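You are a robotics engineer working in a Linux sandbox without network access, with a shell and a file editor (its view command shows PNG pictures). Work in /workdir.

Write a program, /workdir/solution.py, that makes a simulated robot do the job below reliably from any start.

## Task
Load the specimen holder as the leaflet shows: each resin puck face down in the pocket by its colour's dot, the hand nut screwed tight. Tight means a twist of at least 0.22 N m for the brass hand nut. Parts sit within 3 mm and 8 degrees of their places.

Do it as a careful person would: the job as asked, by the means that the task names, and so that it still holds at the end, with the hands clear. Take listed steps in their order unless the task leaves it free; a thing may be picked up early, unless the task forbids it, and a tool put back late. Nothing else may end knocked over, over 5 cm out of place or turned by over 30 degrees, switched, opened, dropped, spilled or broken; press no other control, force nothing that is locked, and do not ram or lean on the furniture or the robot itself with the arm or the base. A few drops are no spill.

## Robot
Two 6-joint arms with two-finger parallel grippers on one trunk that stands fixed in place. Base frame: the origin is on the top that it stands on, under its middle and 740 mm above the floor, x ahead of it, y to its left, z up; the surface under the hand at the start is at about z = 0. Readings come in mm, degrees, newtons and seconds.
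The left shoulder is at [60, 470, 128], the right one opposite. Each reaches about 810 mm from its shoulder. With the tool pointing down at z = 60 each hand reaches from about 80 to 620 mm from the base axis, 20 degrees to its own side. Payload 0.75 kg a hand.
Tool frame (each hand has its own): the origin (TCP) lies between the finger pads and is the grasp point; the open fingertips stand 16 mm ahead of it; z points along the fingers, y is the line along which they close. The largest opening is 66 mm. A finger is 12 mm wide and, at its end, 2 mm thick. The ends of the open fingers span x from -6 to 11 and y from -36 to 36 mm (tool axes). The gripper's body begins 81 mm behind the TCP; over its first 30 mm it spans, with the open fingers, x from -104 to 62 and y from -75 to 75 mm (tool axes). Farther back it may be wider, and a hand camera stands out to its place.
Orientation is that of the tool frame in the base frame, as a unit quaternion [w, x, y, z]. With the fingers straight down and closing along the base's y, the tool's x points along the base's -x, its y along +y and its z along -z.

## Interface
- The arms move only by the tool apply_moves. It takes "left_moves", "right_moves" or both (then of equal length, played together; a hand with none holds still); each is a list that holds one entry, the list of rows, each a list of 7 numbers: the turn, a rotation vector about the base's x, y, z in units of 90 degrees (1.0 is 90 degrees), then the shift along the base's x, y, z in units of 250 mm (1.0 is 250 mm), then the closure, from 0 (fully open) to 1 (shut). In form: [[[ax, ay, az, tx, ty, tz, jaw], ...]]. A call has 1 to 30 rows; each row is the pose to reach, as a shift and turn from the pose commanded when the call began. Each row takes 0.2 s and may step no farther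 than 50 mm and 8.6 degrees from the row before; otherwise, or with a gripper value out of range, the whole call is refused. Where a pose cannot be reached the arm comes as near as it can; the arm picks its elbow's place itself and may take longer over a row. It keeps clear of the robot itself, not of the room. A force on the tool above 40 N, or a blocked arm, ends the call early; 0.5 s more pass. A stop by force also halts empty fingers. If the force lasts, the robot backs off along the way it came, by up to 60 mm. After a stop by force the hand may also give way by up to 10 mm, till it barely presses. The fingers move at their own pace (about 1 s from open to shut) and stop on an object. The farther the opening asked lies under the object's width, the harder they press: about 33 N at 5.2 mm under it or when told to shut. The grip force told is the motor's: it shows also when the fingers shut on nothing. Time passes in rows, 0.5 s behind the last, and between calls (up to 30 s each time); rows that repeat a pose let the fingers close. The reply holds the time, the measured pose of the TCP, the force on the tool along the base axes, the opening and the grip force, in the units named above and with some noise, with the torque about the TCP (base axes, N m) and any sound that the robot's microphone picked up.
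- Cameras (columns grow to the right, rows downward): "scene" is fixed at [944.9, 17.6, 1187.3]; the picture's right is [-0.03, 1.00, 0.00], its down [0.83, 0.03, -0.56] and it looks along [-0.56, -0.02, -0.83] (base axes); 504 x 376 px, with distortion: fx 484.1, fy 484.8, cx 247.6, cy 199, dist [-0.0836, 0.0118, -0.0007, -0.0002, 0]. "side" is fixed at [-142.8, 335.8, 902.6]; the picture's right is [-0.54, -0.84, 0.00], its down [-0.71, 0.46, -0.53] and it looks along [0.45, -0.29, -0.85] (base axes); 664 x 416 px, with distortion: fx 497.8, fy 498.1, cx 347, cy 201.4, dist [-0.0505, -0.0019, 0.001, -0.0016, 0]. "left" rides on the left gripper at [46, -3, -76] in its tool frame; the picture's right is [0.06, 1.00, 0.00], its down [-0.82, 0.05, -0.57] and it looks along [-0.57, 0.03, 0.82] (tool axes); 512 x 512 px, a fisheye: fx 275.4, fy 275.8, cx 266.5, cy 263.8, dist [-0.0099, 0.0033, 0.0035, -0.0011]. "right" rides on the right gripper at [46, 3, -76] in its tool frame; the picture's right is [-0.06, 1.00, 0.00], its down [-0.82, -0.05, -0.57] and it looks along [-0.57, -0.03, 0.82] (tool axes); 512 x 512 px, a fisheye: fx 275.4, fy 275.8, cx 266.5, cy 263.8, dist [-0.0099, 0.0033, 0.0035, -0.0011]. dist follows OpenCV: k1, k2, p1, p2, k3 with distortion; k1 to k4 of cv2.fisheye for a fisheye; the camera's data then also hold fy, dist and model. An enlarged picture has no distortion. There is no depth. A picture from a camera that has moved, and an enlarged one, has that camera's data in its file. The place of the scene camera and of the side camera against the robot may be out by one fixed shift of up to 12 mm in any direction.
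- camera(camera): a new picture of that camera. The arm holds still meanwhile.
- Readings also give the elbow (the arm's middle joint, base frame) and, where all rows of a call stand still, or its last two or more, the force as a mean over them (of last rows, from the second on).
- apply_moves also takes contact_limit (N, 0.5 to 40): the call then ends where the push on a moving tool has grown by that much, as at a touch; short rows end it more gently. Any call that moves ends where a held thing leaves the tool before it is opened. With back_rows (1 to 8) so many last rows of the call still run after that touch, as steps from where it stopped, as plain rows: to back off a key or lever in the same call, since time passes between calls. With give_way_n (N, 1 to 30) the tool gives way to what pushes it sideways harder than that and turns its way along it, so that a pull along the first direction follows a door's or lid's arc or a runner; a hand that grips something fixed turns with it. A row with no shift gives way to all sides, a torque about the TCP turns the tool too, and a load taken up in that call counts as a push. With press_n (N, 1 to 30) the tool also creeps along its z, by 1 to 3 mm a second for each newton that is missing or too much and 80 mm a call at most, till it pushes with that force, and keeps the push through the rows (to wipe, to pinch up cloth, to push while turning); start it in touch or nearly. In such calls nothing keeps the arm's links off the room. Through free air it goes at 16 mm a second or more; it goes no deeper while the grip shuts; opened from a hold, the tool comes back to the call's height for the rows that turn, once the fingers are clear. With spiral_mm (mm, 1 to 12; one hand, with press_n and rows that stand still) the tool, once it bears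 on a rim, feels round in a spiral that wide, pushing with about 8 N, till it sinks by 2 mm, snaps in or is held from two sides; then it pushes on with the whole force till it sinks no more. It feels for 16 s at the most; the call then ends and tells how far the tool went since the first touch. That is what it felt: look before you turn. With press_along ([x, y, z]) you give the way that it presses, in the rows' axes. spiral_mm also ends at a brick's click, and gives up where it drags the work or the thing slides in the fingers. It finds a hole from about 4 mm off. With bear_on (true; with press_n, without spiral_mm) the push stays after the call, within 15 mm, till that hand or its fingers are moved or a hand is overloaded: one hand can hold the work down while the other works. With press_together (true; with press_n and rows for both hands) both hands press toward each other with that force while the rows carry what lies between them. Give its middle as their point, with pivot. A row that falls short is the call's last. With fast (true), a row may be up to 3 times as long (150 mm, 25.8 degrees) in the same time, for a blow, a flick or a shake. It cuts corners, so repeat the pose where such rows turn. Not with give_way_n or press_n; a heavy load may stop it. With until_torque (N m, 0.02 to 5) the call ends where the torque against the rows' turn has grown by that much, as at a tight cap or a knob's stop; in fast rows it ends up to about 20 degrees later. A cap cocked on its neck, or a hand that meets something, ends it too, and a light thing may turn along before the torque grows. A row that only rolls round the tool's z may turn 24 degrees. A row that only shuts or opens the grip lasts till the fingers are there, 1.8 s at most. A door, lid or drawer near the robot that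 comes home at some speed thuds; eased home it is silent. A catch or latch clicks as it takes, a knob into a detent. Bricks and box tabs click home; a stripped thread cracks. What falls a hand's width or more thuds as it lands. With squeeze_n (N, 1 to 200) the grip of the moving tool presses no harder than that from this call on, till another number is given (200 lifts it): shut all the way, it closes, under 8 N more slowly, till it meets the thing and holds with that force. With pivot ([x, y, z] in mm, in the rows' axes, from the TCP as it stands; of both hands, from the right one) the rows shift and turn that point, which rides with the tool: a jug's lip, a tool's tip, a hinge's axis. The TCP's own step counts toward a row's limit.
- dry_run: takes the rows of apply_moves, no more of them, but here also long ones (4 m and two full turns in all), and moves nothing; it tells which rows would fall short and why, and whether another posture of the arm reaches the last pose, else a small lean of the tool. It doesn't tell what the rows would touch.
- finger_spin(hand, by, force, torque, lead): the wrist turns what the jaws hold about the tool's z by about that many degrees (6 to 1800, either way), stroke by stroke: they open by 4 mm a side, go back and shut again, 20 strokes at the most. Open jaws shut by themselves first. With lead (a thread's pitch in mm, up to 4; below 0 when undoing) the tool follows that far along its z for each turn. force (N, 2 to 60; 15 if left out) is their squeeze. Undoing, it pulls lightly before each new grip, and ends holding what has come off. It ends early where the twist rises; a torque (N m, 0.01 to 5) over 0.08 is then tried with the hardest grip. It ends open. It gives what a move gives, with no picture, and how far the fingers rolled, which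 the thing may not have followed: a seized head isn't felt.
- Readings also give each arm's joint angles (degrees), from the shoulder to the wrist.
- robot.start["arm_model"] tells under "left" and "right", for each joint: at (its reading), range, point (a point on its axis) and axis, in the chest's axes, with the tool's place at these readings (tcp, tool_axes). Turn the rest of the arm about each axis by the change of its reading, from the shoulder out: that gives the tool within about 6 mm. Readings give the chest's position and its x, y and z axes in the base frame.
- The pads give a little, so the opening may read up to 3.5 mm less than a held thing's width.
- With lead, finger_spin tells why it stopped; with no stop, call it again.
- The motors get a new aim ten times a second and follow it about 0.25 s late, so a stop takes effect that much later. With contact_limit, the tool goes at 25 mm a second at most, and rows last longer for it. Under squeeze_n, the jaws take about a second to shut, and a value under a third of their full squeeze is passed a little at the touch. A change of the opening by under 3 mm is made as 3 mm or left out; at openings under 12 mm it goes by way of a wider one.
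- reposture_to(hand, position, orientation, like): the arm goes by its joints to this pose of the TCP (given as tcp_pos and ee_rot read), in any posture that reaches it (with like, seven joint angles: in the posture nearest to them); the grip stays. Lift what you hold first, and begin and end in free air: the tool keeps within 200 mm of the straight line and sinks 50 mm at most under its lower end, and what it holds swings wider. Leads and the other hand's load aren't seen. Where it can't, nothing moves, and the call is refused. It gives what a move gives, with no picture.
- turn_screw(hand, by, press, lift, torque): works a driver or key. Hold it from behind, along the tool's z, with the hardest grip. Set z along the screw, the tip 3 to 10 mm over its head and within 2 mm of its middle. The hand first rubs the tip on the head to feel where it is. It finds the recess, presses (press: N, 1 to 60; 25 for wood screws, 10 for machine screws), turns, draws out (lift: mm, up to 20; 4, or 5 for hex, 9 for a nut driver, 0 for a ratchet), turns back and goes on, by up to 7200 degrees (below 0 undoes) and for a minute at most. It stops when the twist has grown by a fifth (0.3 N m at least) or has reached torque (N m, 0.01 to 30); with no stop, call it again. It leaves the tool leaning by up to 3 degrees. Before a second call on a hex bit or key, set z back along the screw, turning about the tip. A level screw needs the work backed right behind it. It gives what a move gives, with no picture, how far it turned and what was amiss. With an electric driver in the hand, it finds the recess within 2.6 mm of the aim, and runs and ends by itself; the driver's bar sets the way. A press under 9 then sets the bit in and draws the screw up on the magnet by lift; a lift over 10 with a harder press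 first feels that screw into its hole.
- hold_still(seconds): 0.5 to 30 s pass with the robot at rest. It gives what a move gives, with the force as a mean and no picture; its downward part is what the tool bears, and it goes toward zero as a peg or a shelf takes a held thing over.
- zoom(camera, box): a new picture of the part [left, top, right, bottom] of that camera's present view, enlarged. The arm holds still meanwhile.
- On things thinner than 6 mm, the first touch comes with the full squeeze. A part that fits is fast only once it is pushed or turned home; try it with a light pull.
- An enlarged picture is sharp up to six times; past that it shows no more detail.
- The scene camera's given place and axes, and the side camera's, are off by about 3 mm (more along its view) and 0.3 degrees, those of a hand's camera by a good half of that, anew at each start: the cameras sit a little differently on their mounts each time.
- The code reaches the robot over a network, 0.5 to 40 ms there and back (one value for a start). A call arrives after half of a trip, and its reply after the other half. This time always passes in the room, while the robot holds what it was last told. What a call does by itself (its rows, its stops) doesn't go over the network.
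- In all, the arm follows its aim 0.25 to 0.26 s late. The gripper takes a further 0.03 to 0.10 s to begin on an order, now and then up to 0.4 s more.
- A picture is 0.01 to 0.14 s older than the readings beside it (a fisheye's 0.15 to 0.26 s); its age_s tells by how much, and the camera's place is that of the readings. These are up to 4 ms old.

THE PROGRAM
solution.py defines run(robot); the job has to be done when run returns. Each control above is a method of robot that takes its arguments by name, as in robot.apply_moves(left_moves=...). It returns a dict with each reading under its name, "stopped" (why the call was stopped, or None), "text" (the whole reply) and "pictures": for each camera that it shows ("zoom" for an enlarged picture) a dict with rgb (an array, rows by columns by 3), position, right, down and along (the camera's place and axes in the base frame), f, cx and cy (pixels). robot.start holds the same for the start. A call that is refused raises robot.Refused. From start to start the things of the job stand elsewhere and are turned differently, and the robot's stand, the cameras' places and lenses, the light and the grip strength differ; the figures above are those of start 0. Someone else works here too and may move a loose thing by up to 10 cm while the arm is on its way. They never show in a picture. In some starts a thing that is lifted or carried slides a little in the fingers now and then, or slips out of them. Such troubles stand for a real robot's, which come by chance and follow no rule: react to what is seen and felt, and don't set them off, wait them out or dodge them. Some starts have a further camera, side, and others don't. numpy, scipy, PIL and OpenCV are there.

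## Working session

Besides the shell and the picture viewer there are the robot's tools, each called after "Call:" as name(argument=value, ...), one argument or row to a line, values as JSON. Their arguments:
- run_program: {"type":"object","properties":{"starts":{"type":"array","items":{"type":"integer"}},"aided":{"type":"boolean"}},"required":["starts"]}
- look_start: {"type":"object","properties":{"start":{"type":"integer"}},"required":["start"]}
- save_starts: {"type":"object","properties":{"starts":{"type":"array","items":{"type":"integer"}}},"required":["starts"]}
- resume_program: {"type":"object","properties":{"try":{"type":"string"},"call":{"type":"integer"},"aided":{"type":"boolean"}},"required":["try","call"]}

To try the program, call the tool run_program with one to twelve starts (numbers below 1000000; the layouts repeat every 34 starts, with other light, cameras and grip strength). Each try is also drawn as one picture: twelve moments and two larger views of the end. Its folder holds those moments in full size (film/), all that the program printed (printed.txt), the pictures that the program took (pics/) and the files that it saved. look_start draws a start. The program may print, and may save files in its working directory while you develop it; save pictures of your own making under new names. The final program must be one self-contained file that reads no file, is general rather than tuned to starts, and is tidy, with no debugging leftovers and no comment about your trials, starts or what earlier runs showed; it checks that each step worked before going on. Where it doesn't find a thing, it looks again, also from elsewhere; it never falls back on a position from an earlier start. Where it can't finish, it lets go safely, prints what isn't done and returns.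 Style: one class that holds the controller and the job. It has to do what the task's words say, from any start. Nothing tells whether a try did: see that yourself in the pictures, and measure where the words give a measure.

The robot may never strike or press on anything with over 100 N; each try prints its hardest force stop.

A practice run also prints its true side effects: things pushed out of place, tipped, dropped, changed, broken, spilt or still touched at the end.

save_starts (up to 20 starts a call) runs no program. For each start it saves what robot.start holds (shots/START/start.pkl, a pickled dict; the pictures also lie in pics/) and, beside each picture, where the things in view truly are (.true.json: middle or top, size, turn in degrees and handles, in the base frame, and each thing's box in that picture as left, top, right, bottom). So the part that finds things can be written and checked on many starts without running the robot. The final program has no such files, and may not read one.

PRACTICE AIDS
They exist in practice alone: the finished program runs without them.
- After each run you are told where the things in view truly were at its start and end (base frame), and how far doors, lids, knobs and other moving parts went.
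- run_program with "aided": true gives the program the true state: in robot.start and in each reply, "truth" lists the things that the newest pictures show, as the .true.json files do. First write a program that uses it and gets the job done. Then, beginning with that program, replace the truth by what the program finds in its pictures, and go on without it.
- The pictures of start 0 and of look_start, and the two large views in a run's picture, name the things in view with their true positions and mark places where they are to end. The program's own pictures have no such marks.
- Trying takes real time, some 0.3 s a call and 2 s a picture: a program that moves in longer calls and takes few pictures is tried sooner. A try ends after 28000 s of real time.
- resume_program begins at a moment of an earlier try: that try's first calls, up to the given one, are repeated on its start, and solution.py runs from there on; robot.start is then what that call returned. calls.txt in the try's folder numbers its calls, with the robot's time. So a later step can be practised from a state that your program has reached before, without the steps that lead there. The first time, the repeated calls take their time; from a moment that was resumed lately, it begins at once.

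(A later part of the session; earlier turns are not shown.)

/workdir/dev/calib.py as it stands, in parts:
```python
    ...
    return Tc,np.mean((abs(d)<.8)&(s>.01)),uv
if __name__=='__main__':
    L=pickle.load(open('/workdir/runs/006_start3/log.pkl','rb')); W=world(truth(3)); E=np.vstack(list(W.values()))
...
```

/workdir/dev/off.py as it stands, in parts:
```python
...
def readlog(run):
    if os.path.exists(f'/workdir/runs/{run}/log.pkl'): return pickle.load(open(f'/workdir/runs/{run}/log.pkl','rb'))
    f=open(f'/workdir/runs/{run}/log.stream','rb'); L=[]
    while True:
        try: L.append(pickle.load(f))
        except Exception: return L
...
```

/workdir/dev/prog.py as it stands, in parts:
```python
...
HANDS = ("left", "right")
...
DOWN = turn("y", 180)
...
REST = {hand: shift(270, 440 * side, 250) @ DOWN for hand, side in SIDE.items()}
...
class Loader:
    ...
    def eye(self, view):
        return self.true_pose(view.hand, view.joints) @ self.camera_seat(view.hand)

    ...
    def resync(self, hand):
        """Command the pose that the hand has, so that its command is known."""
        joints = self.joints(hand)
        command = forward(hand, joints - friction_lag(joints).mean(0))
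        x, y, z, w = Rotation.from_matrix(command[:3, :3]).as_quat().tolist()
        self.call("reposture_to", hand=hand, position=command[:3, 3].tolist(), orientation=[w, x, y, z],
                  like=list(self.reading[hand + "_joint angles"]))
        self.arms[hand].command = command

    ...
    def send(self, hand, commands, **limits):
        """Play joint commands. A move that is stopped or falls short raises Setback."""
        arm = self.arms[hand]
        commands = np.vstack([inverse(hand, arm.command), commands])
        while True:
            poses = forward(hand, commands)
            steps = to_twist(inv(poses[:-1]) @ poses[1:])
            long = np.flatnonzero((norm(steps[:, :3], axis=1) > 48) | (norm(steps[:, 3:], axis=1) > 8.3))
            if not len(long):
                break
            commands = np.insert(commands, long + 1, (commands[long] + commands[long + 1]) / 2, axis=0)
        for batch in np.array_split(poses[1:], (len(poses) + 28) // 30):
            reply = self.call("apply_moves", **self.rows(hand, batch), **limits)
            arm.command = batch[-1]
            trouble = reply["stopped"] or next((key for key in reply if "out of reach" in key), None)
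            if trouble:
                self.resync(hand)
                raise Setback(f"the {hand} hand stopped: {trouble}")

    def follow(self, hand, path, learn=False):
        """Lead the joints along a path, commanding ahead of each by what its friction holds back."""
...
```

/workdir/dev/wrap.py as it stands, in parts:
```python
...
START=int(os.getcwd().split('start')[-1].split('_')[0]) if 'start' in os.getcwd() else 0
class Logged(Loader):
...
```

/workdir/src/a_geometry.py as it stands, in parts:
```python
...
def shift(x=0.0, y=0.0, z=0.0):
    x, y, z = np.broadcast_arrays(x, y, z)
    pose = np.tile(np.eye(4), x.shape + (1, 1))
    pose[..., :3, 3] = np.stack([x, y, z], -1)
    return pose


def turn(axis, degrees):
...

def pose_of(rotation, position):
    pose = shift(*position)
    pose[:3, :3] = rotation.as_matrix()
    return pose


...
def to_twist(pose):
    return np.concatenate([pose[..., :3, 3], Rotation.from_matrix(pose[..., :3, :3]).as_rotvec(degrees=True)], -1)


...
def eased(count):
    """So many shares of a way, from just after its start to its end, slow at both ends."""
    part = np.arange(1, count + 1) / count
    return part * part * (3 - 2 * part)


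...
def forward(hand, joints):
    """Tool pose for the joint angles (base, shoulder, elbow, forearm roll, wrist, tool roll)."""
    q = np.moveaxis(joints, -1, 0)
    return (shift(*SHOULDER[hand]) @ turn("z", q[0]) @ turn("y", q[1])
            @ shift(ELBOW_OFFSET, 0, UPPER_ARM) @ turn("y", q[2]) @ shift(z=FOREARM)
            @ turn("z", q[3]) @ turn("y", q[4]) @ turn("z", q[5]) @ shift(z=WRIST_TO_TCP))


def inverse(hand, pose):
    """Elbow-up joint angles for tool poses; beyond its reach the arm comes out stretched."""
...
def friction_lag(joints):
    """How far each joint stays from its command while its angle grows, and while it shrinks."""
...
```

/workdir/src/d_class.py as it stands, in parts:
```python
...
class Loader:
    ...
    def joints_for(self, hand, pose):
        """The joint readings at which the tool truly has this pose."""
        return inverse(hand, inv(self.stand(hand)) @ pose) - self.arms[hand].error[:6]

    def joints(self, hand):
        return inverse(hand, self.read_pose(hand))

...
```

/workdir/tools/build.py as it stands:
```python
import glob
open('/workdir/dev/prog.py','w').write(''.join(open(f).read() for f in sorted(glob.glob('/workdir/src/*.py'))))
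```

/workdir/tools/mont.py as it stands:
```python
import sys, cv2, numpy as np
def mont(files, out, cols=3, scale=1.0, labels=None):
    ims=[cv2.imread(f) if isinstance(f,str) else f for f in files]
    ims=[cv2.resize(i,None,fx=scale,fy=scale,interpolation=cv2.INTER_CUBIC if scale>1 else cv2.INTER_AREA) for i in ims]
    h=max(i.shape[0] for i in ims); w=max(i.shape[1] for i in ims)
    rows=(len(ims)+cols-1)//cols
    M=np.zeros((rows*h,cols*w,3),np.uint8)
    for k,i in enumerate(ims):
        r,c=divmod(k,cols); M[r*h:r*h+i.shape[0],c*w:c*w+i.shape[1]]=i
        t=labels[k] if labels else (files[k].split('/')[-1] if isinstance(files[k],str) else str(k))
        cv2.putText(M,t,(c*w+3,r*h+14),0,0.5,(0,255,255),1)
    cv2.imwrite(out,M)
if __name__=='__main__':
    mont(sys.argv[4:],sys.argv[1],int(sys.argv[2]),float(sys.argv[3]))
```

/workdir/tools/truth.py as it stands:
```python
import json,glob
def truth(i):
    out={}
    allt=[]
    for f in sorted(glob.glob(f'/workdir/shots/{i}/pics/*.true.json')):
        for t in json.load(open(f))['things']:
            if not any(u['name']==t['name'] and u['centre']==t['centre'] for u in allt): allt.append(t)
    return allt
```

```bash
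cd /workdir; cat solution.py dev/wrap.py dev/off.py dev/t1.py; for s in 6 9 33; do echo == $s; cat runs/010_start$s/dbg.txt; done
```

```text
import sys; sys.path[:0]=['/workdir/dev']
from wrap import *
def swing(J,h,T):
    a,b=J.joints(h),J.joints_for(h,T); P=forward(h,a+(b-a)*np.linspace(0,1,9)[:,None]); st=to_twist(inv(P[:-1])@P[1:])
    n=int(max(norm(st[:,:3],axis=1).sum()/30,norm(st[:,3:],axis=1).sum()/5.5))+2
    J.follow(h,a+(b-a)*eased(n)[:,None])
def run(robot):
    J=Logged(robot)
    for h in HANDS: J.resync(h); swing(J,h,REST[h])
    for h in HANDS:
        m=SIDE[h]
        for x,y,z,yaw,lean,side in SURVEY:
            swing(J,h,shift(x,m*y,z)@turn('z',m*yaw)@turn('y',-lean)@turn('x',m*side)@DOWN); J.picture(h)
        if START%3==0 and h=='left':
          for p in ((300,-20,130),(330,300,130),(260,60,130)):
            T=shift(*p)@turn('z',-60)@DOWN; swing(J,h,shift(z=30)@T)
            def miss(T): return to_twist(inv(T)@J.tool(h))
            for d in ((0,0,0),(0,0,-10),(1,0,-10),(1,1,-10),(0,-1,-10),(0,-1,-20),(0,-1,-30)):
                U=shift(*d)@T; out=[]
                for k in range(3):
                    J.glide(h,U,pace=4); out.append(norm(miss(U)[:3]))
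                    if out[-1]<.35: break
                J.say(p,d,np.array(out),miss(U),J.arms[h].lag.ravel())
            J.call('hold_still',seconds=3); J.say('held',miss(U))
            for o in (0,40,34,66): J.say('open',o,J.set_fingers(h,o),miss(U))
        swing(J,h,REST[h])
import os; os.environ['OMP_NUM_THREADS']='1'; os.environ['OPENBLAS_NUM_THREADS']='1'
import sys,pickle,time,traceback; sys.path[:0]=['/workdir/dev','/workdir/tools']
from prog import *
cv2.setNumThreads(1)
np.set_printoptions(precision=2,suppress=True,linewidth=170)
START=int(os.getcwd().split('start')[-1].split('_')[0]) if 'start' in os.getcwd() else 0
class Logged(Loader):
    def __init__(s,robot):
        s.logf=open('log.stream','wb'); pickle.dump(('start',{},robot.start),s.logf); s.n=0; s.txt=open('dbg.txt','w',buffering=1); super().__init__(robot)
    def call(s,c,**kw):
        r=super().call(c,**kw); s.n+=1; pickle.dump((c,kw,r),s.logf); s.logf.flush(); return r
    def say(s,*a): print('[%d t%.0f cpu%.0f]'%(s.n,s.reading['time'],time.process_time()),*a,file=s.txt)
import os; os.environ['OMP_NUM_THREADS']='1'; os.environ['OPENBLAS_NUM_THREADS']='1'
import sys,pickle,time; sys.path[:0]=['/workdir/dev','/workdir/tools']
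import build
from prog import *
from mont import mont
from truth import truth
cv2.setNumThreads(1)
np.set_printoptions(precision=2,suppress=True,linewidth=170)
def readlog(run):
    if os.path.exists(f'/workdir/runs/{run}/log.pkl'): return pickle.load(open(f'/workdir/runs/{run}/log.pkl','rb'))
    f=open(f'/workdir/runs/{run}/log.stream','rb'); L=[]
    while True:
        try: L.append(pickle.load(f))
        except Exception: return L
def load(run,cls=Loader):
    L=readlog(run); J=cls(Record(start=L[0][2])); V=[]
    for n,kw,r in L[1:]:
        if 'left_tcp_pos' in r: J.reading=r
        if n in('camera','zoom') and kw['camera'] in HANDS: V.append(J.make_view(kw['camera'],list(r['pictures'].values())[0]))
    return J,V
def overlay(J,v,scale=1,names=None,extra=()):
    im=cv2.resize(v.rgb[...,::-1],None,fx=scale,fy=scale,interpolation=cv2.INTER_CUBIC)
    for c in cv2.findContours(v.clear,cv2.RETR_LIST,cv2.CHAIN_APPROX_SIMPLE)[0]: cv2.polylines(im,[(c*scale).astype(int)],True,(0,120,0))
    for n,f,p in [(n,t.form,t.pose) for n,t in J.things.items() if names is None or n in names]+list(extra):
        m=J.measure(n,f,p,v,1)
        if m:
            for u in (m.pixels+.5)*scale-.5: im[int(round(u[1])),int(round(u[0]))]=(255,0,255)
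    return im
from off import *
for run in sys.argv[1:]:
    J,V=load(run); V=[v for v in V if v.focal[0]<700]; t0=time.time(); S=[]; log=''
    for v in V:
        new=[s for n in LARGE for s in [J.sight(n,v,True)] if s]; S+=new; log+=''.join(s.name[0] for s in new)+'|'
        if new: J.calibrate(S)
    t1=time.time()
    T={t['name']:t for t in truth(int(run.split('start')[1])%34)}
    for n,k in (('base','levelling plate'),('disc','silver pocket disc'),('plate','blue pressure plate')):
        p=J.things[n].pose; a=T[k]['yaw']-yaw_of(p); J.things[n].pose=p@turn('z',a-wrap(a,SHAPES[n].period))
    S=[s for v in V for n in LARGE if n in J.things for s in [J.sight(n,v,False)] if s]; J.calibrate(S)
    print(run,log,len(S),'t %.1f %.1f'%(t1-t0,time.time()-t1))
    for h in HANDS: print(' ',h,J.arms[h].error)
    T={t['name']:t for t in truth(int(run.split('start')[1])%34)}
    for n,k in (('base','levelling plate'),('disc','silver pocket disc'),('plate','blue pressure plate')):
        p=J.things[n].pose; print('  ',n,p[:3,3]-[*T[k]['centre'][:2],T[k]['foot_top_z'][0]],'%.1f'%wrap(yaw_of(p)-T[k]['yaw'],SHAPES[n].period),end='')
        R=np.array([to_twist(inv(J.eye(s.view)@s.seen)@p@turn('z',(lambda a:a-wrap(a,SHAPES[n].period))(yaw_of(J.eye(s.view)@s.seen)-yaw_of(p)))) for s in S if s.name==n]); print(' n',len(R),'mean',R.mean(0),'sd',R.std(0))
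    mont([overlay(J,v) for v in V],'/workdir/v/a.png',4,.9)
== 6
[24 t49 cpu1] (300, -20, 130) (0, 0, 0) [0.72 2.34 0.3 ] [ 0.19 -0.12  0.2  -0.1   0.06 -0.16] [-0.04  0.07  0.1   0.13 -0.03  0.09 -0.04 -0.09  0.15  0.11 -0.12 -0.18]
[27 t54 cpu1] (300, -20, 130) (0, 0, -10) [0.36 1.74 0.75] [-0.63  0.1  -0.4   0.1  -0.06  0.  ] [-0.01  0.15  0.2   0.04  0.04  0.06 -0.    0.03 -0.05  0.08 -0.2  -0.15]
[30 t58 cpu1] (300, -20, 130) (1, 0, -10) [2.31 1.57 0.37] [ 0.19 -0.12 -0.3   0.02  0.26 -0.1 ] [ 0.01  0.27 -0.32  0.08  0.52  0.02 -0.01  0.   -0.05  0.06 -0.13 -0.21]
[33 t63 cpu1] (300, -20, 130) (1, 1, -10) [1.5  1.97 0.51] [-0.09 -0.05  0.5   0.1  -0.06  0.1 ] [ 0.06  0.25 -0.12  0.13  0.4   0.06  0.02 -0.02 -0.2  -0.06 -0.26 -0.07]
[36 t67 cpu1] (300, -20, 130) (0, -1, -10) [1.07 0.86 3.98] [-2.06 -0.84 -3.3   0.22 -0.53 -0.16] [ 0.01  0.45 -0.03  0.19  0.75 -0.09 -0.02  0.05 -0.68 -0.11 -0.31 -0.1 ]
[39 t72 cpu1] (300, -20, 130) (0, -1, -20) [0.94 1.71 1.12] [-0.22 -0.01  1.1   0.1  -0.06 -0.1 ] [ 0.08  0.45  0.13  0.23  0.39 -0.08 -0.    0.11 -0.4  -0.17 -0.39 -0.13]
[42 t77 cpu2] (300, -20, 130) (0, -1, -30) [2.03 1.3  0.98] [-0.49 -0.75 -0.4   0.2  -0.11  0.  ] [ 0.05  0.4  -0.15  0.34  0.37  0.01 -0.03  0.11 -0.4  -0.17 -0.25 -0.15]
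[43 t81 cpu2] held [-0.15 -0.55 -0.5   0.2  -0.11  0.  ]
[44 t83 cpu2] open 0 0.0 [-0.15 -0.55 -0.6   0.2  -0.11  0.  ]
[45 t84 cpu2] open 40 40.0 [-0.15 -0.55 -0.7   0.2  -0.11  0.  ]
[46 t86 cpu2] open 34 34.0 [-0.2  -0.46 -0.8   0.2  -0.11  0.  ]
[47 t87 cpu2] open 66 66.0 [-0.11 -0.41 -0.9   0.1  -0.06  0.  ]
[51 t97 cpu2] (330, 300, 130) (0, 0, 0) [1.22 1.02 0.54] [ 0.1  -0.17 -0.5  -0.06 -0.1   0.  ] [-0.01  0.06 -0.1   0.36  0.32 -0.09 -0.05  0.11 -0.35 -0.16 -0.29 -0.23]
[54 t102 cpu2] (330, 300, 130) (0, 0, -10) [0.45 0.87 0.71] [ 0.34 -0.38  0.5   0.06  0.1   0.1 ] [ 0.02  0.02 -0.05  0.35  0.37 -0.01  0.    0.07 -0.25 -0.17 -0.31 -0.17]
[57 t106 cpu2] (330, 300, 130) (1, 0, -10) [1.39 1.08 1.16] [-0.91  0.17 -0.7  -0.06 -0.1   0.16] [ 0.07  0.13 -0.05  0.35  0.42  0.01 -0.03  0.1  -0.26 -0.17 -0.27 -0.22]
[60 t110 cpu2] (330, 300, 130) (1, 1, -10) [0.91 0.73 0.55] [ 0.01 -0.22 -0.5   0.04 -0.16 -0.16] [-0.01  0.05 -0.03  0.28  0.4   0.08 -0.01  0.08 -0.28 -0.24 -0.35 -0.18]
[62 t113 cpu2] (330, 300, 130) (0, -1, -10) [0.61 0.3 ] [-0.27  0.07 -0.1   0.04 -0.16  0.  ] [ 0.03  0.11 -0.02  0.2   0.35  0.14  0.02  0.06 -0.27 -0.31 -0.41 -0.28]
[65 t118 cpu2] (330, 300, 130) (0, -1, -20) [1.52 0.73 0.79] [0.57 0.21 0.5  0.06 0.1  0.1 ] [ 0.02  0.19  0.04  0.34  0.36  0.26 -0.05 -0.06 -0.15 -0.24 -0.33 -0.29]
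[68 t123 cpu2] (330, 300, 130) (0, -1, -30) [1.07 0.5  0.37] [ 0.16  0.32 -0.1  -0.1   0.06  0.  ] [ 0.02  0.03  0.07  0.34  0.36  0.26  0.07 -0.06 -0.15 -0.31 -0.21 -0.05]
[69 t126 cpu2] held [ 0.16  0.32 -0.3  -0.2   0.11  0.  ]
[70 t128 cpu2] open 0 0.0 [ 0.11  0.41 -0.4  -0.2   0.11  0.1 ]
[71 t130 cpu2] open 40 40.0 [-0.17 -0.1  -0.5   0.1  -0.06  0.1 ]
[72 t131 cpu2] open 34 34.0 [ 0.02  0.36 -0.5  -0.26  0.02  0.1 ]
[73 t133 cpu2] open 66 66.0 [-0.17 -0.1  -0.5   0.1  -0.06  0.26]
[77 t142 cpu2] (260, 60, 130) (0, 0, 0) [1.14 1.63 0.85] [-0.59 -0.57  0.2   0.1  -0.06  0.26] [ 0.    0.08  0.05  0.4   0.36  0.15  0.05  0.02 -0.33 -0.31 -0.14 -0.15]
[80 t147 cpu2] (260, 60, 130) (0, 0, -10) [1.65 2.37 0.51] [-0.09 -0.05  0.5  -0.02 -0.26  0.  ] [-0.03  0.32 -0.11  0.3   0.12  0.02  0.02  0.06 -0.14 -0.31 -0.15 -0.22]
[83 t151 cpu2] (260, 60, 130) (1, 0, -10) [1.61 0.44 0.77] [ 0.46  0.61 -0.1  -0.14  0.21  0.  ] [ 0.04  0.27 -0.18  0.42  0.43  0.07 -0.06  0.09 -0.2  -0.12  0.   -0.31]
[86 t156 cpu2] (260, 60, 130) (1, 1, -10) [1.8  1.18 0.81] [-0.61 -0.35 -0.4   0.08 -0.31  0.26] [ 0.02  0.21 -0.14  0.38  0.02  0.12 -0.07  0.13 -0.08 -0.14 -0.2  -0.09]
[89 t160 cpu2] (260, 60, 130) (0, -1, -10) [0.99 1.53 0.61] [ 0.3  -0.52 -0.1   0.06  0.1   0.  ] [ 0.02  0.3  -0.02  0.19  0.29  0.1   0.1   0.13 -0.26 -0.14 -0.12  0.08]
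[91 t164 cpu2] (260, 60, 130) (0, -1, -20) [1.36 0.22] [ 0.1  -0.17 -0.1   0.1  -0.06  0.  ] [ 0.09  0.23  0.03  0.15  0.29  0.23  0.19  0.13 -0.21 -0.19 -0.04  0.24]
[93 t167 cpu2] (260, 60, 130) (0, -1, -30) [1.58 0.14] [-0.05  0.09 -0.1  -0.1   0.06 -0.1 ] [-0.01  0.18 -0.06  0.19  0.29  0.14  0.1   0.13 -0.21 -0.14  0.08  0.09]
[94 t171 cpu2] held [ 0.04  0.14 -0.2  -0.1   0.06 -0.1 ]
[95 t173 cpu2] open 0 0.0 [ 0.04  0.14 -0.3  -0.06 -0.1  -0.1 ]
[96 t174 cpu2] open 40 40.0 [ 0.04  0.14 -0.5  -0.06 -0.1  -0.1 ]
[97 t176 cpu2] open 34 34.0 [-0.01  0.22 -0.6  -0.06 -0.1  -0.1 ]
[98 t177 cpu2] open 66 66.0 [ 0.07  0.27 -0.7  -0.06 -0.1  -0.1 ]
== 9
[24 t49 cpu1] (300, -20, 130) (0, 0, 0) [0.58 2.22 2.4 ] [-0.37 -0.56  2.3   0.1  -0.06 -0.1 ] [-0.02  0.01  0.05  0.   -0.24  0.07 -0.01  0.14  0.24 -0.08  0.01  0.09]
[27 t54 cpu1] (300, -20, 130) (0, 0, -10) [1.07 4.15 3.33] [-1.14  0.38 -3.1   0.03 -0.41 -0.1 ] [ 0.    0.05  0.28  0.02 -0.34  0.07  0.01  0.04  0.24 -0.08 -0.08  0.06]
[30 t58 cpu1] (300, -20, 130) (1, 0, -10) [0.58 2.17 0.67] [-0.37 -0.56 -0.   -0.06 -0.1  -0.1 ] [-0.08  0.14 -0.11  0.06 -0.16 -0.1  -0.04  0.16  0.24 -0.    0.3  -0.05]
[33 t63 cpu1] (300, -20, 130) (1, 1, -10) [1.58 1.12 2.04] [-0.2   0.35 -2.   -0.11 -0.2   0.1 ] [-0.05  0.05 -0.43  0.1  -0.11 -0.09 -0.03  0.18  0.16 -0.04  0.35  0.01]
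[36 t67 cpu2] (300, -20, 130) (0, -1, -10) [1.04 1.51 0.59] [-0.48 -0.16 -0.3   0.16  0.04  0.26] [-0.05  0.42 -0.19  0.02  0.29  0.09 -0.02  0.11 -0.32 -0.27  0.25 -0.1 ]
[39 t72 cpu2] (300, -20, 130) (0, -1, -20) [0.46 1.64 1.81] [ 0.47  0.39 -1.7  -0.1   0.06  0.26] [-0.04  0.26 -0.05  0.13  0.42  0.1  -0.02 -0.13 -0.41 -0.19  0.01 -0.26]
[42 t77 cpu2] (300, -20, 130) (0, -1, -30) [1.85 1.58 2.16] [-2.13 -0.31 -0.1  -0.02 -0.26 -0.25] [-0.04  0.45  0.13  0.16  0.47  0.1  -0.03  0.08 -0.48 -0.15  0.08 -0.23]
[43 t81 cpu2] held [-1.82 -0.24  0.   -0.02 -0.26 -0.25]
[44 t83 cpu2] open 0 0.0 [-1.59 -0.45 -1.5   0.08 -0.31  0.1 ]
[45 t84 cpu2] open 40 40.0 [-1.66  0.08 -1.   -0.07 -0.35  0.1 ]
[46 t86 cpu2] open 34 34.1 [-1.19 -0.34 -1.1  -0.02 -0.26  0.1 ]
[47 t87 cpu2] open 66 66.0 [-1.54 -0.54 -1.1   0.08 -0.31  0.1 ]
[51 t97 cpu2] (330, 300, 130) (0, 0, 0) [3.65 1.1  0.92] [-0.3   0.52 -0.7  -0.37 -0.18  0.  ] [-0.1   0.02  0.14  0.18  0.23  0.1   0.03  0.08 -0.45  0.   -0.02 -0.23]
[53 t101 cpu2] (330, 300, 130) (0, 0, -10) [0.96 0.24] [ 0.14 -0.04 -0.2  -0.1   0.06  0.26] [-0.01 -0.07  0.12  0.26  0.26  0.25 -0.01  0.08 -0.45 -0.14 -0.08 -0.15]
[56 t105 cpu2] (330, 300, 130) (1, 0, -10) [1.7  0.37 0.58] [ 0.46 -0.2   0.3   0.11  0.2   0.26] [-0.05  0.02  0.12  0.25  0.44  0.27 -0.01  0.03 -0.28 -0.08 -0.11 -0.23]
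[59 t109 cpu2] (330, 300, 130) (1, 1, -10) [1.   1.02 0.59] [-0.38 -0.34 -0.3  -0.11 -0.2   0.1 ] [-0.02 -0.12  0.12  0.26  0.33  0.22 -0.11 -0.   -0.23 -0.07 -0.09 -0.29]
[62 t113 cpu2] (330, 300, 130) (0, -1, -10) [1.14 0.49 0.52] [-0.16  0.48  0.1  -0.06 -0.1   0.1 ] [-0.05 -0.07  0.1   0.33  0.33  0.28 -0.21  0.05 -0.26  0.   -0.19 -0.32]
[65 t118 cpu2] (330, 300, 130) (0, -1, -20) [0.52 1.45 0.65] [ 0.48  0.16  0.4  -0.   -0.   -0.1 ] [-0.02 -0.1   0.16  0.32  0.33  0.26 -0.12  0.04 -0.19 -0.   -0.16 -0.27]
[67 t122 cpu2] (330, 300, 130) (0, -1, -30) [1.95 0.3 ] [-0.15  0.26 -0.    0.    0.   -0.1 ] [-0.    0.09 -0.11  0.32  0.33  0.18 -0.09  0.07 -0.19 -0.   -0.08 -0.31]
[68 t125 cpu2] held [-0.15  0.26 -0.1  -0.    0.   -0.1 ]
[69 t127 cpu2] open 0 0.0 [-0.29  0.3  -0.2  -0.   -0.   -0.1 ]
[70 t129 cpu2] open 40 40.0 [-0.15  0.26 -0.3  -0.   -0.   -0.1 ]
[71 t130 cpu2] open 34 34.1 [-0.29  0.3  -0.4  -0.   -0.   -0.1 ]
[72 t132 cpu2] open 66 66.0 [-0.24  0.21 -0.4  -0.    0.   -0.1 ]
[76 t140 cpu2] (260, 60, 130) (0, 0, 0) [1.41 0.71 0.71] [-0.1  -0.63  0.3   0.14 -0.21  0.1 ] [-0.    0.17 -0.19  0.2   0.13  0.28 -0.09  0.01 -0.05 -0.08 -0.2  -0.09]
[79 t145 cpu2] (260, 60, 130) (0, 0, -10) [1.88 1.49 1.02] [ 0.83 -0.44  0.4   0.07  0.36  0.  ] [ 0.02  0.11  0.05  0.    0.34  0.31 -0.05  0.01 -0.06 -0.08 -0.05 -0.19]
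[82 t150 cpu2] (260, 60, 130) (1, 0, -10) [0.7  0.51 0.77] [-0.51  0.28 -0.5   0.    0.    0.1 ] [ 0.04  0.12 -0.06  0.04  0.4   0.35 -0.01  0.02 -0.24 -0.12  0.1  -0.03]
[85 t154 cpu2] (260, 60, 130) (1, 1, -10) [1.24 0.71 1.74] [-0.16 -0.32  1.7   0.02  0.26 -0.25] [ 0.    0.29 -0.03  0.02  0.44  0.02 -0.05 -0.02 -0.29 -0.2  -0.01 -0.18]
[88 t159 cpu2] (260, 60, 130) (0, -1, -10) [1.22 1.64 1.22] [ 0.92 -0.39  0.7   0.06  0.1  -0.25] [-0.01  0.17  0.18  0.06  0.29  0.16 -0.09 -0.08 -0.21 -0.14 -0.12 -0.29]
[91 t164 cpu2] (260, 60, 130) (0, -1, -20) [1.77 0.44 0.3 ] [ 0.01 -0.22  0.2   0.    0.    0.16] [-0.02  0.25 -0.08  0.12  0.27  0.1  -0.1  -0.03 -0.21 -0.14  0.09 -0.21]
[94 t169 cpu2] (260, 60, 130) (0, -1, -30) [0.59 0.71 0.51] [-0.24  0.21  0.4   0.06  0.1   0.26] [-0.    0.25 -0.14  0.    0.33  0.25 -0.04 -0.03 -0.27 -0.22  0.02 -0.13]
[95 t172 cpu2] held [-0.15  0.26  0.3  -0.    0.    0.26]
[96 t174 cpu2] open 0 0.0 [ 0.14 -0.04  0.4   0.21  0.14  0.16]
[97 t176 cpu2] open 40 40.0 [ 0.06  0.5   0.2  -0.    0.    0.26]
[98 t177 cpu2] open 34 34.1 [ 0.17  0.91  0.1  -0.26  0.02 -0.25]
[99 t179 cpu2] open 66 66.0 [ 0.36  0.78 -0.1  -0.1   0.06  0.26]
== 33
[24 t48 cpu1] (300, -20, 130) (0, 0, 0) [2.71 1.   4.65] [ 0.37  0.56  4.6  -0.08  0.31 -0.25] [ 0.06  0.16  0.33 -0.    0.12  0.1   0.04 -0.13 -0.24 -0.04 -0.27  0.08]
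[27 t53 cpu1] (300, -20, 130) (0, 0, -10) [3.71 1.14 2.02] [ 1.1  -1.1   1.3  -0.14  0.21  0.1 ] [-0.01  0.13  0.8   0.04  0.32  0.09 -0.03 -0.16 -0.4  -0.08 -0.41  0.06]
[30 t57 cpu1] (300, -20, 130) (1, 0, -10) [4.29 1.3  1.25] [-0.43  1.14 -0.3  -0.06 -0.1   0.1 ] [ 0.04  0.09  0.66 -0.04  0.54  0.15  0.03 -0.16 -0.64 -0.17 -0.43  0.18]
[33 t62 cpu1] (300, -20, 130) (1, 1, -10) [3.97 2.   2.26] [ 0.33  0.42  2.2  -0.14  0.21 -0.16] [ 0.04  0.26  0.8   0.06  0.68  0.24  0.06 -0.12 -0.72 -0.17 -0.73  0.06]
[36 t66 cpu1] (300, -20, 130) (0, -1, -10) [0.54 0.94 0.9 ] [-0.11  0.4   0.8  -0.16 -0.04  0.1 ] [ 0.05  0.42  0.8   0.15  0.68  0.18 -0.   -0.36 -0.69 -0.02 -0.8  -0.02]
[39 t71 cpu1] (300, -20, 130) (0, -1, -20) [1.54 0.73 0.37] [ 0.24 -0.21  0.2   0.06  0.1   0.  ] [ 0.07  0.46  0.58  0.21  0.68  0.18  0.01 -0.3  -0.69 -0.17 -0.4  -0.1 ]
[42 t76 cpu1] (300, -20, 130) (0, -1, -30) [1.33 0.58 1.97] [-0.42  0.33  1.9  -0.21 -0.14  0.  ] [ 0.04  0.48  0.8   0.26  0.71  0.14 -0.02 -0.28 -0.49 -0.17 -0.74 -0.13]
[43 t79 cpu1] held [-0.27  0.07  1.7  -0.21 -0.14  0.  ]
[44 t81 cpu1] open 0 0.0 [-0.1  -0.63 -1.7  -0.02 -0.26  0.  ]
[45 t83 cpu1] open 40 39.9 [-0.32 -0.65 -1.7  -0.02 -0.26  0.  ]
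[46 t84 cpu1] open 34 33.9 [-0.41 -0.7  -1.6  -0.02 -0.26  0.  ]
[47 t86 cpu1] open 66 66.0 [-0.54 -0.66 -1.5  -0.02 -0.26  0.1 ]
[51 t96 cpu1] (330, 300, 130) (0, 0, 0) [5.94 2.23 2.43] [-1.83  0.56 -1.5  -0.29 -0.5   0.1 ] [ 0.09  0.18  0.37  0.22  0.54  0.27 -0.03 -0.28 -0.49 -0.23 -0.56 -0.  ]
[54 t100 cpu2] (330, 300, 130) (0, 0, -10) [0.97 0.95 0.46] [ 0.01 -0.22  0.4   0.11  0.2  -0.1 ] [ 0.13  0.19  0.19  0.14  0.54  0.31 -0.01 -0.28 -0.49 -0.31 -0.33 -0.01]
[56 t103 cpu2] (330, 300, 130) (1, 0, -10) [1.06 0.22] [-0.12 -0.19 -0.   -0.06 -0.1   0.  ] [ 0.05  0.15  0.19  0.21  0.54  0.2  -0.01 -0.32 -0.4  -0.24 -0.32 -0.01]
[59 t107 cpu2] (330, 300, 130) (1, 1, -10) [1.19 1.03 1.05] [ 0.31  0.87  0.5   0.14 -0.21 -0.1 ] [ 0.3   0.17  0.31  0.28  0.11  0.21 -0.1  -0.3  -0.12 -0.31 -0.32  0.17]
[62 t111 cpu2] (330, 300, 130) (0, -1, -10) [1.09 1.19 1.07] [ 0.19 -0.93 -0.5   0.02  0.26  0.  ] [ 0.18  0.13  0.24  0.21  0.22  0.07 -0.03 -0.29 -0.13 -0.24 -0.12  0.21]
[65 t116 cpu2] (330, 300, 130) (0, -1, -20) [0.36 0.51 0.51] [-0.31 -0.06 -0.4  -0.1   0.06 -0.16] [ 0.02  0.16  0.09  0.28  0.22 -0.08 -0.11 -0.27 -0.13 -0.09  0.02  0.02]
[68 t121 cpu2] (330, 300, 130) (0, -1, -30) [1.33 0.68 1.34] [-0.98 -0.91 -0.1  -0.06 -0.1   0.  ] [ 0.17  0.09  0.1   0.21  0.12  0.1  -0.14 -0.27 -0.14 -0.17 -0.    0.01]
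[69 t124 cpu2] held [-1.16 -0.79 -0.3  -0.06 -0.1   0.  ]
[70 t126 cpu2] open 0 0.0 [-1.25 -0.84 -0.3  -0.11 -0.2   0.  ]
[71 t128 cpu2] open 40 39.9 [-1.46 -1.07 -0.4   0.04 -0.16  0.  ]
[72 t129 cpu2] open 34 33.9 [-1.18 -0.56 -0.4  -0.21 -0.14  0.  ]
[73 t131 cpu2] open 66 66.0 [-1.39 -0.8  -0.4  -0.11 -0.2   0.  ]
[77 t140 cpu2] (260, 60, 130) (0, 0, 0) [1.68 0.45 0.9 ] [-0.67 -0.04 -0.6  -0.06 -0.1   0.  ] [ 0.1   0.13  0.11  0.25  0.34  0.23 -0.2  -0.17 -0.3  -0.17 -0.08 -0.1 ]
[80 t144 cpu2] (260, 60, 130) (0, 0, -10) [0.89 0.59 0.83] [ 0.25  0.37  0.7  -0.1   0.06  0.  ] [ 0.09  0.15  0.31  0.3   0.31  0.22 -0.2  -0.15 -0.25 -0.17 -0.27 -0.12]
[83 t148 cpu2] (260, 60, 130) (1, 0, -10) [1.29 0.41 0.57] [-0.11  0.4   0.4  -0.1   0.06  0.  ] [ 0.06  0.13  0.28  0.36  0.27  0.19 -0.2  -0.11 -0.11 -0.15 -0.25 -0.12]
[86 t152 cpu2] (260, 60, 130) (1, 1, -10) [0.73 0.37 1.16] [-1.02 -0.24 -0.5   0.04 -0.16  0.1 ] [ 0.07  0.16  0.32  0.34  0.3   0.27 -0.19 -0.14 -0.17 -0.23 -0.38  0.01]
[89 t157 cpu2] (260, 60, 130) (0, -1, -10) [1.63 0.64 1.24] [-0.53 -0.88 -0.7  -0.06 -0.1  -0.25] [-0.01  0.16  0.04  0.42  0.53  0.03 -0.18 -0.13 -0.33 -0.17 -0.11 -0.08]
[92 t162 cpu2] (260, 60, 130) (0, -1, -20) [0.54 1.12 1.6 ] [ 0.    0.    1.6   0.26 -0.02  0.  ] [ 0.06  0.16  0.12  0.26  0.2   0.11 -0.05 -0.1  -0.12 -0.19 -0.22  0.02]
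[95 t166 cpu2] (260, 60, 130) (0, -1, -30) [0.98 1.02 0.62] [ 0.42 -0.33  0.3  -0.06 -0.1   0.  ] [ 0.02 -0.08  0.2   0.22  0.2   0.06 -0.09 -0.1   0.1  -0.15 -0.28  0.  ]
[96 t170 cpu2] held [ 0.29 -0.3  -0.1  -0.06 -0.1   0.  ]
[97 t172 cpu2] open 0 0.0 [-0.56 -0.44  0.2  -0.02 -0.26 -0.1 ]
[98 t173 cpu2] open 40 39.9 [-0.51 -0.52  0.2   0.14 -0.21 -0.1 ]
[99 t175 cpu2] open 34 33.9 [-0.42 -0.47  0.2   0.14 -0.21 -0.1 ]
[100 t176 cpu2] open 66 66.0 [-0.43 -0.25 -0.    0.14 -0.21 -0.1 ]
```

```bash
cd /workdir; cat > dev/t4.py <<'E'
from off import *
def replay(run,h='left'):
    L=readlog(run); J=Loader(Record(start=L[0][2])); cmd=None; out=[]
    for i,(n,kw,r) in enumerate(L[1:],1):
        q0=J.joints(h); t0=J.reading['time']
        if 'left_tcp_pos' in r: J.reading=r
        if n=='reposture_to' and kw['hand']==h:
            w,x,y,z=kw['orientation']; cmd=pose_of(Rotation.from_quat([x,y,z,w]),kw['position'])
        if n=='apply_moves' and h+'_moves' in kw:
            rows=np.array(kw[h+'_moves'][0]); P=[]
            for row in rows:
                p=cmd.copy(); p[:3,:3]=Rotation.from_rotvec(row[:3]*90,degrees=True).as_matrix()@cmd[:3,:3]; p[:3,3]+=row[3:6]*250; P.append(p)
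            c0=inverse(h,cmd); cmd=P[-1]; out.append((i,t0,r['time'],q0,c0,inverse(h,np.array(P)),J.joints(h),r))
    return out
if __name__=='__main__':
    np.set_printoptions(precision=2,suppress=True,linewidth=200,floatmode='fixed',sign=' ')
    for i,t0,t1,q0,c0,C,q1,r in replay(sys.argv[1])[int(sys.argv[2]):int(sys.argv[3])]:
        pre=C[-2] if len(C)>1 else c0
        print(i,len(C),'%.1f'%(t1-t0),'dq',q1-q0,'q-pre',q1-pre,'q-cmd',q1-C[-1])
E
python3 dev/t4.py 010_start33 9 60
```

```text
21 19 4.5 dq [-31.43  58.76 -76.70  -8.04  24.62  50.14] q-pre [ 0.01  0.86 -0.02  0.21  0.44 -0.28] q-cmd [-0.14  1.92 -0.48 -0.07  0.69 -0.06]
22 11 2.7 dq [ 0.21 -2.67  9.75  0.10 -7.84  0.22] q-pre [-0.09  1.85  0.18 -0.20  0.17  0.02] q-cmd [ 0.06  0.80  0.64  0.03 -0.07  0.17]
23 5 1.5 dq [-0.03  0.63 -0.68 -0.13  0.25  0.02] q-pre [ 0.18  0.37  0.42  0.15 -0.07  0.50] q-cmd [ 0.05  1.32  0.00 -0.08  0.16  0.28]
24 4 1.3 dq [ 0.00 -0.13  1.15  0.16 -0.64 -0.40] q-pre [ 0.17  2.14  0.74 -0.26 -0.25  0.21] q-cmd [ 0.06  1.27  1.03  0.02 -0.42 -0.06]
25 6 1.8 dq [-0.02 -0.32  2.25 -0.13 -1.74  0.23] q-pre [ 0.18  2.07  1.00  0.18 -0.18 -0.10] q-cmd [ 0.07  1.17  1.18 -0.08 -0.23  0.11]
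26 5 1.5 dq [ 0.02  0.04 -0.91  0.00  0.46  0.02] q-pre [ 0.16  1.09  0.44 -0.34  0.18  0.22] q-cmd [ 0.10  1.20  0.38 -0.10  0.19  0.13]
27 4 1.4 dq [-0.21 -0.12  0.69  0.19 -0.43 -0.10] q-pre [ 0.04  1.85  1.01 -0.19 -0.23  0.24] q-cmd [-0.09  1.10  0.99  0.07 -0.14  0.05]
28 5 1.5 dq [ 0.17  0.13 -1.30 -0.09  0.68  0.07] q-pre [-0.25  0.13 -0.07  0.24  0.51 -0.22] q-cmd [-0.11  1.03  0.07  0.01  0.40 -0.01]
29 5 1.6 dq [ 0.27  0.14  0.46 -0.22 -0.47  0.27] q-pre [-0.03  0.20  0.67 -0.01 -0.19 -0.00] q-cmd [ 0.13  1.14  0.41 -0.20  0.05  0.23]
30 5 1.5 dq [-0.08 -0.03  0.08  0.25 -0.03  0.02] q-pre [ 0.22  1.93  0.66 -0.29  0.04  0.48] q-cmd [ 0.11  1.13  0.45 -0.06  0.02  0.31]
31 5 1.5 dq [ 0.01 -0.35  1.44 -0.19 -0.80 -0.20] q-pre [ 0.24  2.00  1.52 -0.02 -0.80  0.36] q-cmd [ 0.10  1.07  1.33 -0.23 -0.56  0.12]
32 5 1.5 dq [-0.07  0.32 -0.96  0.29  0.83  0.19] q-pre [ 0.20  0.46  0.18 -0.16  0.51  0.08] q-cmd [ 0.04  1.38  0.44  0.01  0.15  0.30]
33 5 1.6 dq [ 0.01 -0.15  0.34 -0.03 -0.34 -0.31] q-pre [ 0.00  2.13  1.04  0.16 -0.55  0.22] q-cmd [ 0.05  1.30  0.74  0.03 -0.12  0.04]
34 5 1.5 dq [-0.27  0.61 -1.62 -0.00  1.00 -0.26] q-pre [ 0.12  0.64 -0.36  0.23  0.95  0.02] q-cmd [-0.03  1.51 -0.06  0.07  0.49 -0.08]
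35 4 1.3 dq [ 0.12 -0.76  1.42 -0.16 -1.05  0.37] q-pre [-0.07  1.62  1.66  0.15 -1.02  0.01] q-cmd [ 0.06  0.83  1.32 -0.05 -0.50  0.15]
36 4 1.4 dq [-0.05  0.46 -0.65  0.19  0.31 -0.04] q-pre [ 0.12  0.51  0.33 -0.02  0.33  0.24] q-cmd [ 0.02  1.17  0.67  0.13 -0.22  0.14]
37 7 1.9 dq [ 0.01 -0.05  1.69 -0.35 -1.31  0.00] q-pre [-0.03  1.85  0.67  0.07 -0.13  0.29] q-cmd [ 0.02  1.18  0.39 -0.13  0.37  0.17]
38 5 1.5 dq [ 0.04  0.08 -0.03  0.29 -0.27 -0.31] q-pre [ 0.04  1.13  0.55 -0.03 -0.16  0.04] q-cmd [ 0.06  1.25  0.31  0.10  0.21 -0.11]
39 4 1.3 dq [-0.04 -0.03  0.16 -0.16 -0.09  0.22] q-pre [ 0.15  1.93  0.60  0.08 -0.15 -0.04] q-cmd [ 0.04  1.26  0.42 -0.03  0.17  0.04]
40 7 2.0 dq [-0.01 -0.03  2.15 -0.00 -2.12 -0.01] q-pre [ 0.03  1.07  0.90 -0.14 -0.35  0.04] q-cmd [ 0.03  1.20  0.73 -0.05 -0.05  0.03]
41 5 1.5 dq [ 0.01  0.10 -0.32  0.00  0.22  0.00] q-pre [ 0.00  0.67  0.24 -0.17  0.46  0.02] q-cmd [ 0.03  1.28  0.50 -0.07  0.12  0.04]
42 4 1.3 dq [-0.04 -0.06  0.37  0.29 -0.54 -0.05] q-pre [-0.03  1.94  1.03  0.07 -0.76 -0.02] q-cmd [-0.01  1.26  0.87  0.20 -0.40 -0.01]
44 3 1.9 dq [-0.01 -0.21 -0.27 -0.19  0.35  0.00] q-pre [-0.04  1.01  0.63  0.01 -0.05 -0.04] q-cmd [-0.04  1.01  0.63  0.01 -0.05 -0.04]
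45 3 1.8 dq [ 0.00  0.07 -0.12 -0.00  0.06  0.00] q-pre [-0.04  1.08  0.51  0.01  0.01 -0.04] q-cmd [-0.04  1.08  0.51  0.01  0.01 -0.04]
46 3 1.3 dq [-0.00  0.03 -0.03  0.00  0.00 -0.00] q-pre [-0.05  1.11  0.48  0.01  0.01 -0.04] q-cmd [-0.05  1.11  0.48  0.01  0.01 -0.04]
47 3 1.5 dq [ 0.00  0.04 -0.06 -0.00  0.02  0.10] q-pre [-0.04  1.15  0.42  0.01  0.03  0.06] q-cmd [-0.04  1.15  0.42  0.01  0.03  0.06]
48 16 3.7 dq [ 31.49 -48.06  60.35   0.07 -11.80  31.46] q-pre [-0.46  1.22  0.31  0.16 -0.08 -0.34] q-cmd [-0.34  1.05  0.12  0.15  0.40 -0.26]
49 12 3.0 dq [ 0.43  1.18  3.81 -0.21 -5.79  0.49] q-pre [-0.03  0.40 -0.02  0.01 -0.07  0.14] q-cmd [ 0.09  0.57 -0.21 -0.05  0.41  0.22]
50 6 1.7 dq [-0.02 -0.03  0.70 -0.00 -0.56 -0.02] q-pre [ 0.19  0.27  0.44 -0.12 -0.38  0.29] q-cmd [ 0.10  0.49  0.37 -0.09 -0.02  0.27]
51 5 1.5 dq [-0.14  0.09 -0.01  0.13 -0.18 -0.19] q-pre [ 0.09  0.23  0.33 -0.05  0.16  0.23] q-cmd [-0.02  0.51  0.31  0.01 -0.23  0.15]
52 7 2.0 dq [ 0.08  0.73  1.33 -0.15 -1.49  0.04] q-pre [-0.06  0.21  0.29 -0.10 -0.17  0.22] q-cmd [ 0.04  0.53  0.32 -0.13  0.14  0.19]
53 4 1.3 dq [ 0.05  0.01  0.01  0.13 -0.13  0.01] q-pre [ 0.11  0.17  0.24 -0.13 -0.20  0.31] q-cmd [ 0.09  0.51  0.30 -0.08  0.06  0.23]
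54 4 1.3 dq [-0.09  0.21  0.00 -0.01  0.13 -0.18] q-pre [ 0.13  0.35  0.19 -0.08 -0.05  0.16] q-cmd [ 0.04  0.71  0.28 -0.09  0.20  0.06]
55 5 1.5 dq [ 0.03  0.00 -0.00  0.12  0.00  0.09] q-pre [-0.12  0.60  0.54  0.01  0.04 -0.05] q-cmd [-0.03  0.60  0.42  0.03  0.23  0.02]
56 4 1.4 dq [ 0.05 -0.07 -0.00 -0.11 -0.28  0.09] q-pre [-0.12  0.53  0.58  0.04 -0.15 -0.04] q-cmd [-0.01  0.53  0.44 -0.01 -0.00  0.07]
57 5 1.5 dq [ 0.31 -0.01  0.22 -0.00 -0.21  0.15] q-pre [ 0.01  0.79  0.45 -0.01 -0.05 -0.06] q-cmd [ 0.13  0.57  0.58 -0.01 -0.23  0.05]
58 4 1.3 dq [-0.27  0.02 -0.04  0.12  0.14  0.10] q-pre [-0.01  0.71  0.81  0.11 -0.10  0.01] q-cmd [-0.10  0.60  0.65  0.11 -0.18  0.14]
59 4 1.3 dq [ 0.46 -0.05 -0.02 -0.37 -0.05  0.24] q-pre [ 0.27  0.84  0.87 -0.13 -0.25  0.51] q-cmd [ 0.31  0.57  0.67 -0.18 -0.29  0.40]
60 5 1.6 dq [-0.37 -0.01 -0.07  0.00  0.08 -0.37] q-pre [ 0.38  0.20  0.92 -0.24 -0.31  0.72] q-cmd [ 0.43  0.52  0.68 -0.26 -0.28  0.52]
61 4 1.3 dq [-0.56  0.06 -0.20  0.35  0.49 -0.59] q-pre [ 0.03  0.23  0.78 -0.03  0.08  0.33] q-cmd [-0.02  0.56  0.51  0.03  0.16  0.03]
62 4 1.3 dq [ 0.02  0.01 -0.01  0.00  0.00  0.02] q-pre [-0.05  0.55  0.23  0.08  0.24 -0.25] q-cmd [-0.07  0.56  0.47  0.06  0.26 -0.03]
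63 7 1.9 dq [ 0.17  0.74  1.26 -0.11 -2.23  0.31] q-pre [-0.00  0.23  0.21  0.04  0.17 -0.08] q-cmd [ 0.04  0.56  0.49 -0.02  0.09  0.21]
64 4 1.4 dq [-0.09  0.04 -0.04  0.12  0.01 -0.40] q-pre [-0.10  0.56  0.14  0.11  0.21  0.10] q-cmd [-0.06  0.59  0.43  0.11  0.12 -0.17]
65 4 1.3 dq [ 0.02 -0.02 -0.00 -0.00  0.02  0.02] q-pre [-0.17  0.87  0.08  0.24  0.28 -0.42] q-cmd [-0.12  0.60  0.40  0.18  0.16 -0.25]
66 7 1.9 dq [ 0.36  0.71  1.18 -0.25 -2.02  0.62] q-pre [ 0.12  0.17  0.05  0.06  0.27  0.01] q-cmd [ 0.21  0.50  0.40 -0.03  0.13  0.27]
67 5 1.7 dq [-0.08  0.07  0.15 -0.00 -0.11 -0.08] q-pre [ 0.21  0.19  0.16 -0.13  0.17  0.46] q-cmd [ 0.20  0.55  0.54 -0.07  0.03  0.29]
68 4 1.4 dq [-0.40  0.02 -0.11  0.13 -0.02 -0.46] q-pre [-0.08  0.39  0.80 -0.07 -0.19  0.14] q-cmd [-0.14  0.56  0.46  0.02 -0.03 -0.10]
70 3 1.9 dq [-0.02 -0.06  0.07  0.01 -0.13 -0.02] q-pre [-0.16  0.52  0.46  0.03 -0.11 -0.12] q-cmd [-0.16  0.52  0.46  0.03 -0.11 -0.12]
71 3 1.7 dq [ 0.02  0.07 -0.11 -0.13  0.14  0.08] q-pre [-0.14  0.59  0.35 -0.10  0.03 -0.04] q-cmd [-0.14  0.59  0.35 -0.10  0.03 -0.04]
72 3 1.4 dq [-0.04 -0.07  0.08  0.26 -0.12 -0.15] q-pre [-0.18  0.53  0.43  0.16 -0.08 -0.20] q-cmd [-0.18  0.53  0.43  0.16 -0.08 -0.20]
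73 3 1.5 dq [ 0.02  0.01 -0.01 -0.13 -0.00  0.07] q-pre [-0.16  0.54  0.42  0.03 -0.09 -0.12] q-cmd [-0.16  0.54  0.42  0.03 -0.09 -0.12]
```

```bash
cd /workdir; cat > solution.py <<'E'
import sys; sys.path[:0]=['/workdir/dev']
from wrap import *
def swing(J,h,T):
    a,b=J.joints(h),J.joints_for(h,T); P=forward(h,a+(b-a)*np.linspace(0,1,9)[:,None]); st=to_twist(inv(P[:-1])@P[1:])
    n=int(max(norm(st[:,:3],axis=1).sum()/30,norm(st[:,3:],axis=1).sum()/5.5))+2
    J.follow(h,a+(b-a)*eased(n)[:,None])
def run(robot):
    J=Logged(robot); rng=np.random.default_rng(START)
    for h in HANDS: J.resync(h); swing(J,h,REST[h])
    h='left'
    for p in ((300,-20,130),(300,100,130)):
        T=shift(*p)@turn('z',-60)@DOWN; swing(J,h,T); goal=J.joints_for(h,T)
        for k in range(130):
            q=J.joints(h); lag=friction_lag(q); mid=lag.mean(0); half=(lag[1]-lag[0])/2
            if k%5 in (0,1,2):
                u=rng.uniform(-1.6,1.6,6)*half+0.3*(goal-q)
                if k>=65: u*=np.eye(6)[(k//5)%6]
                c=q-mid+u
            J.send(h,[c])
E
```

```text
(no output)
```

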